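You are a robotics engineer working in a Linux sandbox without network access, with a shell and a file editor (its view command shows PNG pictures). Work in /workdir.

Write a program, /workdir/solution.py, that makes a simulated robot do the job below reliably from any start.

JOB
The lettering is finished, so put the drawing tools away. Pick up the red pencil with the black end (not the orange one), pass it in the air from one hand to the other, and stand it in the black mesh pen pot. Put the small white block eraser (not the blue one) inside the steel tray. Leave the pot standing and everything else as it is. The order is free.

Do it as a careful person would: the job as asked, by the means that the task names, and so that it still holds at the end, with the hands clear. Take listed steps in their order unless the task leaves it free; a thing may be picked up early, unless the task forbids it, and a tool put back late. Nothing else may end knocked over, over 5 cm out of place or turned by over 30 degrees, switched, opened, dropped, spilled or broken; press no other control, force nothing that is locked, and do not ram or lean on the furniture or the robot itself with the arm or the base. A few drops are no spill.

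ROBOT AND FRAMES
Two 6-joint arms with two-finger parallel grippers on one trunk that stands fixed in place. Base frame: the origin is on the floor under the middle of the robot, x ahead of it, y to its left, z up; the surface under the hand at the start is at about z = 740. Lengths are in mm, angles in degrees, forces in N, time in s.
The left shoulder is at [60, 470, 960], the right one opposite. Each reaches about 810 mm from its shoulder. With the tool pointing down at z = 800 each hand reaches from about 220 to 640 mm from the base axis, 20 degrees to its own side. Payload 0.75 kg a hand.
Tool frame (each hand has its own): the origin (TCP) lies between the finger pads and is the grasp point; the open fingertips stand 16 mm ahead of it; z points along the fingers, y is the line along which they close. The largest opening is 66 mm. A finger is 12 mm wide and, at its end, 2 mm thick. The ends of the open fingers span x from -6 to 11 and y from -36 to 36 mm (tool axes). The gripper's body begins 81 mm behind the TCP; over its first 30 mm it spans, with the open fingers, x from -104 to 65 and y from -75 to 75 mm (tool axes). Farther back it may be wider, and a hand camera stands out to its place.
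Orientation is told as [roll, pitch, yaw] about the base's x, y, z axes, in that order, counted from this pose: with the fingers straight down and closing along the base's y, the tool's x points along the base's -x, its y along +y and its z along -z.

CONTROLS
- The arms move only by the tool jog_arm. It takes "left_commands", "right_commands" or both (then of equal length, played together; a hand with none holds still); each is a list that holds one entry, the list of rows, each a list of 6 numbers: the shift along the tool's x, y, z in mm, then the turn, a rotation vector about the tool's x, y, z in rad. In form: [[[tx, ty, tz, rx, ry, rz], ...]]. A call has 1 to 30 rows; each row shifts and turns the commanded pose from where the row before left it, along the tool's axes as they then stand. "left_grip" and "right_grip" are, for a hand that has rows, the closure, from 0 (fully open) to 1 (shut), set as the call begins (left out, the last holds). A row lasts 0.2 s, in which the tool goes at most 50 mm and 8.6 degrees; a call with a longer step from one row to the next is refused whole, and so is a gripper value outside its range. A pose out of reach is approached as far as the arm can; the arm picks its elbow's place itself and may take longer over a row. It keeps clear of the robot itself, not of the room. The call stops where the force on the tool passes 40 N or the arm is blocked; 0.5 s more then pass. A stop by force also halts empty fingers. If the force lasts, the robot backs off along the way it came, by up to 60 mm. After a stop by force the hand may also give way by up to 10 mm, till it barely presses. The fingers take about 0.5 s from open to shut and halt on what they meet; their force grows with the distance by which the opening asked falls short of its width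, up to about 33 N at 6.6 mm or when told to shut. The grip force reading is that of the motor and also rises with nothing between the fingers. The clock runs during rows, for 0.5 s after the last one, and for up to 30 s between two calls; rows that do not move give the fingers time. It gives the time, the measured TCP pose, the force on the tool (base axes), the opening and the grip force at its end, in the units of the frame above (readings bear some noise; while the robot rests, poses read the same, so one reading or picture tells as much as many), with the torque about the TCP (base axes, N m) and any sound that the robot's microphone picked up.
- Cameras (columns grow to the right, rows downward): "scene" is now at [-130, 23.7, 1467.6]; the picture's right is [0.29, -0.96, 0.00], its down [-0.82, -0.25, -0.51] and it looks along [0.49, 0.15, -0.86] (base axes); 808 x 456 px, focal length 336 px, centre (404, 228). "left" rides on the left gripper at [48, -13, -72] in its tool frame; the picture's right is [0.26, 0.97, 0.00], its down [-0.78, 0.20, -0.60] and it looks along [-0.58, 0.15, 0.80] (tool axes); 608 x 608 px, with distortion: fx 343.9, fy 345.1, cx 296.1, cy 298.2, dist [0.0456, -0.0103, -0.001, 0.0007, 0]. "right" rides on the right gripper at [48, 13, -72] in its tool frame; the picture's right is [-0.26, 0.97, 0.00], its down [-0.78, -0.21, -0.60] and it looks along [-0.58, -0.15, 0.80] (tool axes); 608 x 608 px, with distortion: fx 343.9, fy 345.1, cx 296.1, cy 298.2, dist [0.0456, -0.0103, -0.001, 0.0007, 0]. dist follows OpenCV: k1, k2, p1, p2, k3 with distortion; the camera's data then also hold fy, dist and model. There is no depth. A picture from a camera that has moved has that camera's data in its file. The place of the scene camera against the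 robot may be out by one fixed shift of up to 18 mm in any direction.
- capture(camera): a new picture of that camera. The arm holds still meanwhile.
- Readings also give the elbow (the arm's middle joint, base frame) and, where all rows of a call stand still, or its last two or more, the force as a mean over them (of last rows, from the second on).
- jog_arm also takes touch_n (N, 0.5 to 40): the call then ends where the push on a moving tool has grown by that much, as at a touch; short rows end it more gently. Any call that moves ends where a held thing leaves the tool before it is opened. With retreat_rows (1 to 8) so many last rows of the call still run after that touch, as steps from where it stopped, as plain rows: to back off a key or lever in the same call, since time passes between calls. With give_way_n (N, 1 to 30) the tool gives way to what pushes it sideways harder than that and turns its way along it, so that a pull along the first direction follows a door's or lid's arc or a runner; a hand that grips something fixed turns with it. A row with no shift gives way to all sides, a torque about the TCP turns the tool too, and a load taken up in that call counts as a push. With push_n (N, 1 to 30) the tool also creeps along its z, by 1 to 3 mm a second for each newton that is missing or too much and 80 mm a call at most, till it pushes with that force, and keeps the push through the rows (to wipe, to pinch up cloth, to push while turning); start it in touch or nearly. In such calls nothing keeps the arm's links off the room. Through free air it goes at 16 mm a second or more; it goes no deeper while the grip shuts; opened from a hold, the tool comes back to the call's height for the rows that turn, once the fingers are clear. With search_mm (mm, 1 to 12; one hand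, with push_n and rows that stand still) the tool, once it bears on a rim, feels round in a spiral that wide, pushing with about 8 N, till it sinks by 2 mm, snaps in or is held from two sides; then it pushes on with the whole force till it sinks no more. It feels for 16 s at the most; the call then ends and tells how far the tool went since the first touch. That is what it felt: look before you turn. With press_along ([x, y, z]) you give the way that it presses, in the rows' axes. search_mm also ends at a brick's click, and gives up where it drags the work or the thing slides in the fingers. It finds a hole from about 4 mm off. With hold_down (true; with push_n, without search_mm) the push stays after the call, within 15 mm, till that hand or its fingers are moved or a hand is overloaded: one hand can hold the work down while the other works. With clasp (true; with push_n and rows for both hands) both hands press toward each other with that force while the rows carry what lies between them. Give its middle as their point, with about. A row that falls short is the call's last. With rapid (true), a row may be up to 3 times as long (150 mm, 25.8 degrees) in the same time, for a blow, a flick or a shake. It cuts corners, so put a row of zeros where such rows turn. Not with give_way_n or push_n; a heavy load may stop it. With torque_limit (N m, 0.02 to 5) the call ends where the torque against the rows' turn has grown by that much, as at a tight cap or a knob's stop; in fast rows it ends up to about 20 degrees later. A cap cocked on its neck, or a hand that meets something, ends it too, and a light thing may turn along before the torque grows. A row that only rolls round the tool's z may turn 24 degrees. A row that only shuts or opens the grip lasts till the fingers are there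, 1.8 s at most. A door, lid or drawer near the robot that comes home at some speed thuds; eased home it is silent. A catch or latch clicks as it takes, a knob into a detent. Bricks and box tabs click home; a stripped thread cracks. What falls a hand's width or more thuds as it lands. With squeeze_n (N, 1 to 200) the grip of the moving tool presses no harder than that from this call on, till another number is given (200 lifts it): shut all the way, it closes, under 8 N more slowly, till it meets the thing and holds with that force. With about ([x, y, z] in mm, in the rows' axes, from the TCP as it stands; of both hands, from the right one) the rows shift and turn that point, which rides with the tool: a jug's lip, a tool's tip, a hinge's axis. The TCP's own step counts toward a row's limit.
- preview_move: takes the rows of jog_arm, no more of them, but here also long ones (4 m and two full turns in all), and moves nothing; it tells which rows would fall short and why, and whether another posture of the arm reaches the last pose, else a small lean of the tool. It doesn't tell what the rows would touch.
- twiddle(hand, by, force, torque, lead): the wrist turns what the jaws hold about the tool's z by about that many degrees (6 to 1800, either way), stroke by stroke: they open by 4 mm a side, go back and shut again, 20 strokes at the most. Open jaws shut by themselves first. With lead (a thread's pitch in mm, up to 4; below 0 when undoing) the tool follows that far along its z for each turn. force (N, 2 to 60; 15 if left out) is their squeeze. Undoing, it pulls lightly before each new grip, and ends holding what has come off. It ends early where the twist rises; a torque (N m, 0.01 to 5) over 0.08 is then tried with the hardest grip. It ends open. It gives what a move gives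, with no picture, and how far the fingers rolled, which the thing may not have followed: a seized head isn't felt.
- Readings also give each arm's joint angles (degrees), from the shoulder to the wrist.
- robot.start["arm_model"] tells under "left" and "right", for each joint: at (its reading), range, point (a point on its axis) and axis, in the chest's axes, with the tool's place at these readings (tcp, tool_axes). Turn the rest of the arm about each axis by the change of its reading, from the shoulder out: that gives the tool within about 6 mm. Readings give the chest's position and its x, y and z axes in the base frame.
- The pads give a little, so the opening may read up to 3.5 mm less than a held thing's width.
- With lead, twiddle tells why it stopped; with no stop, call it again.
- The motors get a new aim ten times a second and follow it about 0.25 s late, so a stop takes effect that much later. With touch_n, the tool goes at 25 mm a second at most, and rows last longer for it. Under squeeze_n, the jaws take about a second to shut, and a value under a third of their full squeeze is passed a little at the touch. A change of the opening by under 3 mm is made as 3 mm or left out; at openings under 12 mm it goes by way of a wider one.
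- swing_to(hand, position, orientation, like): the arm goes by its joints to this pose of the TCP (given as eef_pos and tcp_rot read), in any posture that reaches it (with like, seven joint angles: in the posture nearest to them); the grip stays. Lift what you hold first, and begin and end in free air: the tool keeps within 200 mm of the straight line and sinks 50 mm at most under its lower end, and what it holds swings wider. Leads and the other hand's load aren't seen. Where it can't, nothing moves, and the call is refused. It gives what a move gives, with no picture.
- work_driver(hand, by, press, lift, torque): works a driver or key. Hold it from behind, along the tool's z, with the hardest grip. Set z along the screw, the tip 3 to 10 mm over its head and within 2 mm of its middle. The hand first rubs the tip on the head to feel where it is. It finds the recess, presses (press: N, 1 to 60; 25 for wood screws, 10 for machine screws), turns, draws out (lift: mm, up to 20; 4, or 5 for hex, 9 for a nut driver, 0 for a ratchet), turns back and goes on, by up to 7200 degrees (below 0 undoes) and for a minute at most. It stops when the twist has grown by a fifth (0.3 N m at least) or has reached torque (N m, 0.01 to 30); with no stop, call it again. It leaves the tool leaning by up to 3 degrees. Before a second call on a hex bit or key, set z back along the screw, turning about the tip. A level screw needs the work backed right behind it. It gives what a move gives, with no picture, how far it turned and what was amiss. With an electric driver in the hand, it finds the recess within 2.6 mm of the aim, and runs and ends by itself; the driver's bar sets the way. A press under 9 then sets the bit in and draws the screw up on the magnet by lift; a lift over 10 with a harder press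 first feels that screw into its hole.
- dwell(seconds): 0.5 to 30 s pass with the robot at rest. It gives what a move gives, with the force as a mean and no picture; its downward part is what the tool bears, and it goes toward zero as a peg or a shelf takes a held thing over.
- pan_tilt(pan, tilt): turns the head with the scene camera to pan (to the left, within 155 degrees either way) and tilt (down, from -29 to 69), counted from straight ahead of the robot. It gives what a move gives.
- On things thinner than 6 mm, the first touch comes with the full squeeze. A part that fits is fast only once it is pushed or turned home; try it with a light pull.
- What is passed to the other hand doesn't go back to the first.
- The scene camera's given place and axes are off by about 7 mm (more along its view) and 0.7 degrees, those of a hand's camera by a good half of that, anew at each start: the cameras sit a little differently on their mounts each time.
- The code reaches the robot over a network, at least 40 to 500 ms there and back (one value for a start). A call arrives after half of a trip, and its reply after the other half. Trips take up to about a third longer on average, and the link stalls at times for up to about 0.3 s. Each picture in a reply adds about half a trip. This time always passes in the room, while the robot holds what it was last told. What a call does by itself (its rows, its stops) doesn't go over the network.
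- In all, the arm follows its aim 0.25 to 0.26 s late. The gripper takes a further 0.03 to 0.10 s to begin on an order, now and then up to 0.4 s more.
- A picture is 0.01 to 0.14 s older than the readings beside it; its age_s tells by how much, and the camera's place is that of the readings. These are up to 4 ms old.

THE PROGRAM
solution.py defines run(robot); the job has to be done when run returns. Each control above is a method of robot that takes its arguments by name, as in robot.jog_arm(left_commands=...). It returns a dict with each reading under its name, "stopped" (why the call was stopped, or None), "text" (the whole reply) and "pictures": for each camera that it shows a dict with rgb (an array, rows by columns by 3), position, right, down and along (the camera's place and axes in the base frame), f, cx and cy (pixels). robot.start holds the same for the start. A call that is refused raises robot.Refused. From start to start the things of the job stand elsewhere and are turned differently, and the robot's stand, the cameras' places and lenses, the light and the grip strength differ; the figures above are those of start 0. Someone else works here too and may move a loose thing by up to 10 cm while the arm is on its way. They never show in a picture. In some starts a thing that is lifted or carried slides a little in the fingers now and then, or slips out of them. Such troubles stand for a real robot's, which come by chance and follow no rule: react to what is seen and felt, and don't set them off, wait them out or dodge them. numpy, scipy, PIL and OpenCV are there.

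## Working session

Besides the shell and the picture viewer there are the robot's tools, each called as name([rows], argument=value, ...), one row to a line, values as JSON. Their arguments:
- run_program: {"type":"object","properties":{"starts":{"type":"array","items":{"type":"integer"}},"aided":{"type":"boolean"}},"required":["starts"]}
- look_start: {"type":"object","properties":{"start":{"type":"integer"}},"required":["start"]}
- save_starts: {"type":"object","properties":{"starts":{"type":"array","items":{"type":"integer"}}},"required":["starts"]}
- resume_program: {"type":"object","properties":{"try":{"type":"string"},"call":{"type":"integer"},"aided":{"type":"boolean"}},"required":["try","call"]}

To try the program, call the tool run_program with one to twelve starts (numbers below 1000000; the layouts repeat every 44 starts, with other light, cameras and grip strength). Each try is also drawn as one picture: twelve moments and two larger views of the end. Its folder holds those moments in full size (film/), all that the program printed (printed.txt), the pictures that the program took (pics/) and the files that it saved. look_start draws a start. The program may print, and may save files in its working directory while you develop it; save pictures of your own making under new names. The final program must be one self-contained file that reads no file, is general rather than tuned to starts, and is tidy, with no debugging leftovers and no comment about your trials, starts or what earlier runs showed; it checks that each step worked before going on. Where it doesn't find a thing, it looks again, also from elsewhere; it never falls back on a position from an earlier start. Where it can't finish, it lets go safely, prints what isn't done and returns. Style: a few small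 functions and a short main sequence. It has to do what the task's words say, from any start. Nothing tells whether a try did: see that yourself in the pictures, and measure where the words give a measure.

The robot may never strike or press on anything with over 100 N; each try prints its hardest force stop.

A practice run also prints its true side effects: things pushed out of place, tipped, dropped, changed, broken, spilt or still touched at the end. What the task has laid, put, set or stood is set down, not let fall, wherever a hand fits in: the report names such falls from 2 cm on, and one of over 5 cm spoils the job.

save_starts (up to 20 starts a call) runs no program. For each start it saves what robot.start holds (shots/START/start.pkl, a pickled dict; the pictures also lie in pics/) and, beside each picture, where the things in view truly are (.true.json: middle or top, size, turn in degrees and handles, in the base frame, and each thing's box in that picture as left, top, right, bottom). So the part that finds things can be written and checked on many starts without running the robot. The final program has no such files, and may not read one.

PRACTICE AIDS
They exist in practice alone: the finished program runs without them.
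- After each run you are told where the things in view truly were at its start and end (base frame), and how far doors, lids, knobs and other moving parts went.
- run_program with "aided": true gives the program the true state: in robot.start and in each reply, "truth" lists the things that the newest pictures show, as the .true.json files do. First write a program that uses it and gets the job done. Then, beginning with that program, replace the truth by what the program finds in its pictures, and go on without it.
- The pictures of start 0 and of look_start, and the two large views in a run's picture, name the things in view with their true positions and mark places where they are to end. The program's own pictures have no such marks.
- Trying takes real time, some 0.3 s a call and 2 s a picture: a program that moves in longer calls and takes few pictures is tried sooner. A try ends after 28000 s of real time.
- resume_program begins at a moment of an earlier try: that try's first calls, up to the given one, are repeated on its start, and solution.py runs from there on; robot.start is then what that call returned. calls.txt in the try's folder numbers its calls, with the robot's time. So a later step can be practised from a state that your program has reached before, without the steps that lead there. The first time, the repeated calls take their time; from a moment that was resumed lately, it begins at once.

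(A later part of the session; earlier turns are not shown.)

run_program(starts=[36,37,38,39,40,41,42,43])

```text
start 36: the program ran to its end; ended at 179 s after 102 calls; force stops 0; side effects: none; picture: runs/037_start36/film.png
truly, at the start (base frame, mm): HB pencil middle [510.0, -173.0, 744.0], turned 26.0 degrees; pen pot top [402.0, -141.0, 744.0], turned -122.0 degrees; eraser middle [460.0, 4.0, 745.0], turned 168.0 degrees; steel tray top [360.0, 253.0, 744.0], turned -166.0 degrees; pen pot middle [402.0, -141.0, 789.0], turned -122.0 degrees; paper ball middle [403.0, -332.0, 757.0]; steel tray middle [360.0, 253.0, 753.0], turned -166.0 degrees; pot sharpener middle [426.0, 267.0, 760.0], turned -135.0 degrees; sponge middle [304.0, -417.0, 756.0]; ruler middle [505.0, 315.0, 764.0], turned -112.0 degrees; practice sheet middle [487.0, -459.0, 740.0], its own corners [[509.0, -332.0, 740.0], [361.0, -481.0, 740.0], [465.0, -585.0, 740.0], [614.0, -437.0, 740.0]], 100% lying open; paper ball middle [277.0, -516.0, 755.0]
truly, at the end (base frame, mm): HB pencil middle [399.0, -127.0, 814.0], turned 93.0 degrees; eraser middle [348.0, 248.0, 749.0], turned 145.0 degrees; steel tray top [360.0, 253.0, 744.0], turned -166.0 degrees; sponge middle [304.0, -417.0, 756.0]; paper ball middle [277.0, -516.0, 755.0]; paper ball middle [403.0, -332.0, 757.0]; steel tray middle [360.0, 253.0, 753.0], turned -166.0 degrees; pot sharpener middle [426.0, 267.0, 760.0], turned -135.0 degrees; practice sheet middle [487.0, -459.0, 740.0], its own corners [[509.0, -332.0, 740.0], [361.0, -481.0, 740.0], [465.0, -585.0, 740.0], [614.0, -437.0, 740.0]], 100% lying open; ruler middle [505.0, 315.0, 764.0], turned -111.0 degrees; shavings drawer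 middle [379.0, -675.0, 763.0], slid to 0.0 (shut 0.0, open 46.0); sharpener crank middle [337.0, -724.0, 801.0], turned to 0.0 degrees (shut 0.0, open 360.0); pen pot middle [402.0, -141.0, 789.0], turned -122.0 degrees; 2B pencil middle [622.0, -509.0, 744.0], turned -131.0 degrees; 4B pencil middle [649.0, -522.0, 744.0], turned -137.0 degrees
truly, parts that move: shavings drawer slides from 0 (shut) to 46 (open) mm: 0 at the start, 0 to 0 on the way, 0 at the end; sharpener crank turns from 0 (shut) to 360 (open) degrees: 0 at the start, 0 to 0 on the way, 0 at the end

start 37: the program ran to its end; ended at 161 s after 100 calls; force stops 0; side effects: none; picture: runs/037_start37/film.png
truly, at the start (base frame, mm): HB pencil middle [585.0, -219.0, 744.0], turned 120.0 degrees; pen pot top [431.0, -152.0, 744.0], turned 27.0 degrees; eraser middle [554.0, 2.0, 745.0], turned -138.0 degrees; steel tray top [360.0, 253.0, 744.0], turned -166.0 degrees; pen pot middle [431.0, -152.0, 789.0], turned 27.0 degrees; steel tray middle [360.0, 253.0, 753.0], turned -166.0 degrees; pot sharpener middle [426.0, 267.0, 760.0], turned -135.0 degrees; paper ball middle [403.0, -332.0, 757.0]; sponge middle [304.0, -417.0, 756.0]; ruler middle [505.0, 315.0, 764.0], turned -112.0 degrees; practice sheet middle [487.0, -459.0, 740.0], its own corners [[509.0, -332.0, 740.0], [361.0, -481.0, 740.0], [465.0, -585.0, 740.0], [614.0, -437.0, 740.0]], 100% lying open; paper ball middle [277.0, -516.0, 755.0]
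truly, at the end (base frame, mm): HB pencil middle [431.0, -135.0, 816.0], turned -83.0 degrees; eraser middle [334.0, 253.0, 749.0], turned -128.0 degrees; steel tray top [360.0, 254.0, 744.0], turned -166.0 degrees; sponge middle [304.0, -417.0, 756.0]; paper ball middle [277.0, -516.0, 755.0]; paper ball middle [403.0, -332.0, 757.0]; steel tray middle [360.0, 254.0, 753.0], turned -166.0 degrees; pot sharpener middle [426.0, 267.0, 760.0], turned -135.0 degrees; practice sheet middle [487.0, -459.0, 740.0], its own corners [[509.0, -332.0, 740.0], [361.0, -481.0, 740.0], [465.0, -585.0, 740.0], [614.0, -437.0, 740.0]], 100% lying open; ruler middle [505.0, 315.0, 764.0], turned -111.0 degrees; shavings drawer middle [379.0, -675.0, 763.0], slid to 0.0 (shut 0.0, open 46.0); sharpener crank middle [337.0, -724.0, 801.0], turned to 0.0 degrees (shut 0.0, open 360.0); pen pot middle [431.0, -152.0, 789.0], turned 27.0 degrees; 2B pencil middle [622.0, -509.0, 744.0], turned -131.0 degrees; 4B pencil middle [649.0, -522.0, 744.0], turned -137.0 degrees
truly, parts that move: shavings drawer slides from 0 (shut) to 46 (open) mm: 0 at the start, 0 to 0 on the way, 0 at the end; sharpener crank turns from 0 (shut) to 360 (open) degrees: 0 at the start, 0 to 0 on the way, 0 at the end

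start 38: the program ran to its end; ended at 167 s after 101 calls; force stops 0; side effects: none; picture: runs/037_start38/film.png
truly, at the start (base frame, mm): HB pencil middle [489.0, -224.0, 744.0], turned 78.0 degrees; pen pot top [419.0, -2.0, 744.0], turned -97.0 degrees; eraser middle [503.0, 87.0, 745.0], turned -39.0 degrees; steel tray top [360.0, 253.0, 744.0], turned -166.0 degrees; pen pot middle [419.0, -2.0, 789.0], turned -97.0 degrees; pot sharpener middle [426.0, 267.0, 760.0], turned -135.0 degrees; steel tray middle [360.0, 253.0, 753.0], turned -166.0 degrees; paper ball middle [403.0, -332.0, 757.0]; ruler middle [505.0, 315.0, 764.0], turned -112.0 degrees; sponge middle [304.0, -417.0, 756.0]; practice sheet middle [487.0, -459.0, 740.0], its own corners [[509.0, -332.0, 740.0], [361.0, -481.0, 740.0], [465.0, -585.0, 740.0], [614.0, -437.0, 740.0]], 100% lying open
truly, at the end (base frame, mm): HB pencil middle [414.0, 11.0, 814.0], turned 112.0 degrees; pen pot top [419.0, -2.0, 744.0], turned -97.0 degrees; eraser middle [339.0, 244.0, 749.0], turned -130.0 degrees; steel tray top [360.0, 253.0, 744.0], turned -166.0 degrees; sponge middle [304.0, -417.0, 756.0]; paper ball middle [276.0, -516.0, 755.0]; paper ball middle [403.0, -332.0, 757.0]; steel tray middle [360.0, 253.0, 753.0], turned -166.0 degrees; pot sharpener middle [426.0, 267.0, 760.0], turned -135.0 degrees; practice sheet middle [487.0, -459.0, 740.0], its own corners [[509.0, -332.0, 740.0], [361.0, -481.0, 740.0], [465.0, -585.0, 740.0], [614.0, -437.0, 740.0]], 100% lying open; ruler middle [505.0, 315.0, 764.0], turned -112.0 degrees; shavings drawer middle [379.0, -675.0, 763.0], slid to 0.0 (shut 0.0, open 46.0); sharpener crank middle [337.0, -724.0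, 801.0], turned to 0.0 degrees (shut 0.0, open 360.0); 2B pencil middle [622.0, -509.0, 744.0], turned -131.0 degrees; 4B pencil middle [649.0, -522.0, 744.0], turned -137.0 degrees
truly, parts that move: shavings drawer slides from 0 (shut) to 46 (open) mm: 0 at the start, 0 to 0 on the way, 0 at the end; sharpener crank turns from 0 (shut) to 360 (open) degrees: 0 at the start, 0 to 0 on the way, 0 at the end

start 39: the program ran to its end; ended at 188 s after 106 calls; force stops 0; side effects: none; picture: runs/037_start39/film.png
truly, at the start (base frame, mm): HB pencil middle [589.0, -253.0, 744.0], turned -19.0 degrees; pen pot top [410.0, -106.0, 744.0], turned -141.0 degrees; eraser middle [542.0, 3.0, 745.0], turned -58.0 degrees; steel tray top [395.0, 218.0, 744.0], turned -166.0 degrees; steel tray middle [395.0, 218.0, 753.0], turned -166.0 degrees; pot sharpener middle [462.0, 231.0, 760.0], turned -135.0 degrees; pen pot middle [410.0, -106.0, 789.0], turned -141.0 degrees; ruler middle [540.0, 280.0, 764.0], turned -112.0 degrees; paper ball middle [438.0, -367.0, 757.0]; sponge middle [339.0, -453.0, 756.0]
truly, at the end (base frame, mm): HB pencil middle [401.0, -95.0, 814.0], turned 116.0 degrees; pen pot top [410.0, -106.0, 744.0], turned -141.0 degrees; eraser middle [382.0, 219.0, 749.0], turned -39.0 degrees; steel tray top [395.0, 218.0, 744.0], turned -166.0 degrees; sponge middle [339.0, -453.0, 756.0]; paper ball middle [312.0, -551.0, 755.0]; paper ball middle [438.0, -367.0, 757.0]; steel tray middle [395.0, 218.0, 753.0], turned -166.0 degrees; pot sharpener middle [462.0, 231.0, 760.0], turned -135.0 degrees; practice sheet middle [523.0, -494.0, 740.0], its own corners [[544.0, -368.0, 740.0], [396.0, -516.0, 740.0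], [501.0, -621.0, 740.0], [649.0, -472.0, 740.0]], 100% lying open; ruler middle [540.0, 280.0, 764.0], turned -111.0 degrees; shavings drawer middle [414.0, -710.0, 763.0], slid to 0.0 (shut 0.0, open 46.0); pen pot middle [410.0, -106.0, 789.0], turned -141.0 degrees; sharpener crank middle [372.0, -759.0, 801.0], turned to 0.0 degrees (shut 0.0, open 360.0)
truly, parts that move: shavings drawer slides from 0 (shut) to 46 (open) mm: 0 at the start, 0 to 0 on the way, 0 at the end; sharpener crank turns from 0 (shut) to 360 (open) degrees: 0 at the start, 0 to 0 on the way, 0 at the end

start 40: the program ran to its end; ended at 178 s after 107 calls; force stops 0; side effects: none; picture: runs/037_start40/film.png
truly, at the start (base frame, mm): HB pencil middle [593.0, -144.0, 744.0], turned 69.0 degrees; pen pot top [429.0, -78.0, 744.0], turned 68.0 degrees; eraser middle [414.0, 33.0, 745.0], turned 121.0 degrees; steel tray top [395.0, 289.0, 744.0], turned -166.0 degrees; pen pot middle [429.0, -78.0, 789.0], turned 68.0 degrees; paper ball middle [438.0, -296.0, 757.0]; steel tray middle [395.0, 289.0, 753.0], turned -166.0 degrees; sponge middle [339.0, -382.0, 756.0]; pot sharpener middle [462.0, 302.0, 760.0], turned -135.0 degrees; practice sheet middle [523.0, -423.0, 740.0], its own corners [[545.0, -297.0, 740.0], [396.0, -445.0, 740.0], [501.0, -550.0, 740.0], [649.0, -402.0, 740.0]], 100% lying open; paper ball middle [312.0, -480.0, 755.0]; ruler middle [540.0, 350.0, 764.0], turned -112.0 degrees
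truly, at the end (base frame, mm): HB pencil middle [419.0, -66.0, 814.0], turned 118.0 degrees; pen pot top [429.0, -78.0, 744.0], turned 68.0 degrees; eraser middle [378.0, 281.0, 749.0], turned 147.0 degrees; steel tray top [395.0, 289.0, 744.0], turned -166.0 degrees; paper ball middle [312.0, -480.0, 755.0]; sponge middle [339.0, -382.0, 756.0]; steel tray middle [395.0, 289.0, 753.0], turned -166.0 degrees; paper ball middle [438.0, -296.0, 757.0]; pot sharpener middle [462.0, 302.0, 760.0], turned -135.0 degrees; sharpener crank middle [373.0, -688.0, 801.0], turned to 0.0 degrees (shut 0.0, open 360.0); shavings drawer middle [415.0, -639.0, 763.0], slid to 0.0 (shut 0.0, open 46.0); practice sheet middle [523.0, -423.0, 740.0], its own corners [[545.0, -297.0, 740.0], [396.0, -445.0, 740.0], [501.0, -550.0, 740.0], [649.0, -402.0, 740.0]], 100% lying open; ruler middle [540.0, 350.0, 764.0], turned -111.0 degrees; pen pot middle [429.0, -78.0, 789.0], turned 68.0 degrees; 2B pencil middle [658.0, -474.0, 744.0], turned -131.0 degrees
truly, parts that move: sharpener crank turns from 0 (shut) to 360 (open) degrees: 0 at the start, 0 to 0 on the way, 0 at the end; shavings drawer slides from 0 (shut) to 46 (open) mm: 0 at the start, 0 to 0 on the way, 0 at the end

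start 41: the program ran to its end; ended at 158 s after 98 calls; force stops 0; side effects: none; picture: runs/037_start41/film.png
truly, at the start (base frame, mm): HB pencil middle [466.0, -238.0, 744.0], turned 177.0 degrees; pen pot top [336.0, -84.0, 744.0], turned -98.0 degrees; eraser middle [533.0, 41.0, 745.0], turned -73.0 degrees; steel tray top [360.0, 253.0, 744.0], turned -166.0 degrees; pot sharpener middle [426.0, 267.0, 760.0], turned -135.0 degrees; steel tray middle [360.0, 253.0, 753.0], turned -166.0 degrees; pen pot middle [336.0, -84.0, 789.0], turned -98.0 degrees; ruler middle [505.0, 315.0, 764.0], turned -112.0 degrees; paper ball middle [403.0, -332.0, 757.0]; sponge middle [304.0, -417.0, 756.0]
truly, at the end (base frame, mm): HB pencil middle [338.0, -67.0, 816.0], turned -108.0 degrees; eraser middle [341.0, 231.0, 749.0], turned -38.0 degrees; steel tray top [360.0, 253.0, 744.0], turned -166.0 degrees; sponge middle [304.0, -417.0, 756.0]; paper ball middle [276.0, -516.0, 755.0]; paper ball middle [403.0, -332.0, 757.0]; steel tray middle [360.0, 253.0, 753.0], turned -166.0 degrees; pot sharpener middle [426.0, 267.0, 760.0], turned -135.0 degrees; practice sheet middle [487.0, -459.0, 740.0], its own corners [[509.0, -332.0, 740.0], [361.0, -481.0, 740.0], [465.0, -585.0, 740.0], [614.0, -437.0, 740.0]], 100% lying open; ruler middle [505.0, 315.0, 764.0], turned -111.0 degrees; shavings drawer middle [379.0, -675.0, 763.0], slid to 0.0 (shut 0.0, open 46.0); sharpener crank middle [337.0, -724.0, 801.0], turned to 0.0 degrees (shut 0.0, open 360.0); pen pot middle [336.0, -84.0, 789.0], turned -98.0 degrees; 2B pencil middle [622.0, -509.0, 744.0], turned -131.0 degrees; 4B pencil middle [649.0, -522.0, 744.0], turned -137.0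 degrees
truly, parts that move: shavings drawer slides from 0 (shut) to 46 (open) mm: 0 at the start, 0 to 0 on the way, 0 at the end; sharpener crank turns from 0 (shut) to 360 (open) degrees: 0 at the start, 0 to 0 on the way, 0 at the end

start 42: the program ran to its end; ended at 193 s after 105 calls; force stops 0; side effects: none; picture: runs/037_start42/film.png
truly, at the start (base frame, mm): HB pencil middle [583.0, -181.0, 744.0], turned -36.0 degrees; eraser middle [366.0, 66.0, 745.0], turned 146.0 degrees; steel tray top [360.0, 324.0, 744.0], turned -166.0 degrees; glue stick middle [509.0, -700.0, 788.0], turned -135.0 degrees; sharpener crank middle [337.0, -653.0, 801.0], turned to 0.0 degrees (shut 0.0, open 360.0); shavings drawer middle [379.0, -604.0, 763.0], slid to 0.0 (shut 0.0, open 46.0); marker pen middle [619.0, -619.0, 749.0], turned -130.0 degrees; pot sharpener middle [426.0, 338.0, 760.0], turned -135.0 degrees; steel tray middle [360.0, 324.0, 753.0], turned -166.0 degrees; pen pot middle [288.0, 8.0, 789.0], turned -110.0 degrees; masking tape middle [686.0, -672.0, 752.0], turned -135.0 degrees; ruler middle [505.0, 386.0, 764.0], turned -112.0 degrees; colour pencil middle [656.0, -487.0, 744.0], turned -129.0 degrees; paper ball middle [276.0, -445.0, 755.0]; 2B pencil middle [622.0, -439.0, 744.0], turned -131.0 degrees; binder clip middle [728.0, -544.0, 748.0], turned -35.0 degrees
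truly, at the end (base frame, mm): HB pencil middle [299.0, -1.0, 814.0], turned -49.0 degrees; eraser middle [364.0, 330.0, 749.0], turned 69.0 degrees; steel tray top [360.0, 324.0, 744.0], turned -166.0 degrees; paper ball middle [276.0, -445.0, 755.0]; sponge middle [304.0, -346.0, 756.0]; steel tray middle [360.0, 324.0, 753.0], turned -166.0 degrees; pot sharpener middle [426.0, 338.0, 760.0], turned -135.0 degrees; sharpener crank middle [337.0, -653.0, 801.0], turned to 0.0 degrees (shut 0.0, open 360.0); paper ball middle [403.0, -261.0, 757.0]; shavings drawer middle [379.0, -604.0, 763.0], slid to 0.0 (shut 0.0, open 46.0); ruler middle [505.0, 386.0, 764.0], turned -111.0 degrees; practice sheet middle [487.0, -388.0, 740.0], its own corners [[509.0, -262.0, 740.0], [361.0, -410.0, 740.0], [465.0, -515.0, 740.0], [614.0, -366.0, 740.0]], 100% lying open; 2B pencil middle [622.0, -439.0, 744.0], turned -131.0 degrees; 4B pencil middle [649.0, -451.0, 744.0], turned -137.0 degrees; colour pencil middle [656.0, -487.0, 744.0], turned -129.0 degrees; pen pot middle [289.0, 8.0, 789.0], turned -110.0 degrees
truly, parts that move: sharpener crank turns from 0 (shut) to 360 (open) degrees: 0 at the start, 0 to 0 on the way, 0 at the end; shavings drawer slides from 0 (shut) to 46 (open) mm: 0 at the start, 0 to 0 on the way, 0 at the end

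start 43: the program ran to its end; ended at 185 s after 97 calls; force stops 0; side effects: none; picture: runs/037_start43/film.png
truly, at the start (base frame, mm): HB pencil middle [522.0, -213.0, 744.0], turned -147.0 degrees; pen pot top [393.0, 58.0, 744.0], turned -22.0 degrees; eraser middle [542.0, -11.0, 745.0], turned 128.0 degrees; steel tray top [360.0, 324.0, 744.0], turned -166.0 degrees; pen pot middle [393.0, 58.0, 789.0], turned -22.0 degrees; steel tray middle [360.0, 324.0, 753.0], turned -166.0 degrees; pot sharpener middle [426.0, 338.0, 760.0], turned -135.0 degrees; paper ball middle [403.0, -261.0, 757.0]; ruler middle [505.0, 386.0, 764.0], turned -112.0 degrees; sponge middle [304.0, -346.0, 756.0]; practice sheet middle [487.0, -388.0, 740.0], its own corners [[509.0, -262.0, 740.0], [361.0, -410.0, 740.0], [465.0, -515.0, 740.0], [614.0, -366.0, 740.0]], 100% lying open; paper ball middle [277.0, -445.0, 755.0]
truly, at the end (base frame, mm): HB pencil middle [383.0, 71.0, 816.0], turned -51.0 degrees; pen pot top [393.0, 58.0, 744.0], turned -22.0 degrees; eraser middle [352.0, 338.0, 749.0], turned 152.0 degrees; steel tray top [360.0, 324.0, 744.0], turned -166.0 degrees; paper ball middle [277.0, -445.0, 755.0]; sponge middle [304.0, -346.0, 756.0]; steel tray middle [360.0, 324.0, 753.0], turned -166.0 degrees; pot sharpener middle [426.0, 338.0, 760.0], turned -135.0 degrees; paper ball middle [403.0, -261.0, 757.0]; sharpener crank middle [337.0, -653.0, 801.0], turned to 0.0 degrees (shut 0.0, open 360.0); shavings drawer middle [379.0, -604.0, 763.0], slid to 0.0 (shut 0.0, open 46.0); ruler middle [505.0, 386.0, 764.0], turned -111.0 degrees; practice sheet middle [487.0, -388.0, 740.0], its own corners [[509.0, -262.0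, 740.0], [361.0, -410.0, 740.0], [465.0, -515.0, 740.0], [614.0, -366.0, 740.0]], 100% lying open; 2B pencil middle [622.0, -438.0, 744.0], turned -131.0 degrees; pen pot middle [393.0, 58.0, 789.0], turned -22.0 degrees; 4B pencil middle [649.0, -451.0, 744.0], turned -137.0 degrees
truly, parts that move: sharpener crank turns from 0 (shut) to 360 (open) degrees: 0 at the start, 0 to 0 on the way, 0 at the end; shavings drawer slides from 0 (shut) to 46 (open) mm: 0 at the start, 0 to 0 on the way, 0 at the end
```

```bash
cd /workdir && grep . runs/037_*/printed.txt; ls runs/037_start42 runs/037_start42/film | head -40; python3 -c "
from PIL import Image; print(Image.open('/workdir/runs/037_start42/film.png').size)"; head -c 600 runs/037_start42/calls.txt
```

```text
runs/037_start42:
calls.txt
film
film.png
pics
printed.txt
solution.py

runs/037_start42/film:
00_0s.png
01_11s.png
02_29s.png
03_43s.png
04_65s.png
05_75s.png
06_93s.png
07_116s.png
08_138s.png
09_153s.png
10_176s.png
11_193s.png
(1280, 1000)
1 1.8 s jog_arm
2 3.9 s swing_to
3 5.8 s swing_to
4 7.1 s pan_tilt
5 7.4 s capture
6 10.2 s swing_to
7 10.4 s capture
8 11.2 s capture
9 13.7 s swing_to
10 15.2 s jog_arm
11 17.0 s jog_arm
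12 17.3 s capture
13 18.7 s jog_arm
14 19.0 s capture
15 20.2 s jog_arm
16 24.0 s jog_arm
17 27.8 s jog_arm
18 29.2 s jog_arm
19 33.1 s jog_arm
20 37.0 s jog_arm
21 38.4 s jog_arm
22 40.9 s jog_arm
23 42.9 s swing_to
24 43.3 s capture
25 45.3 s jog_arm
26 46.3 s jog_arm
27 48.1 s jog_arm
28 51.9 s jog_arm
29 55.7 s jog_arm
30 59.5 s jog_arm
31 60.9 s jog_arm
32 63.5 s jog_arm
33 64.9 s jog_arm
34 66.4 s swin
```

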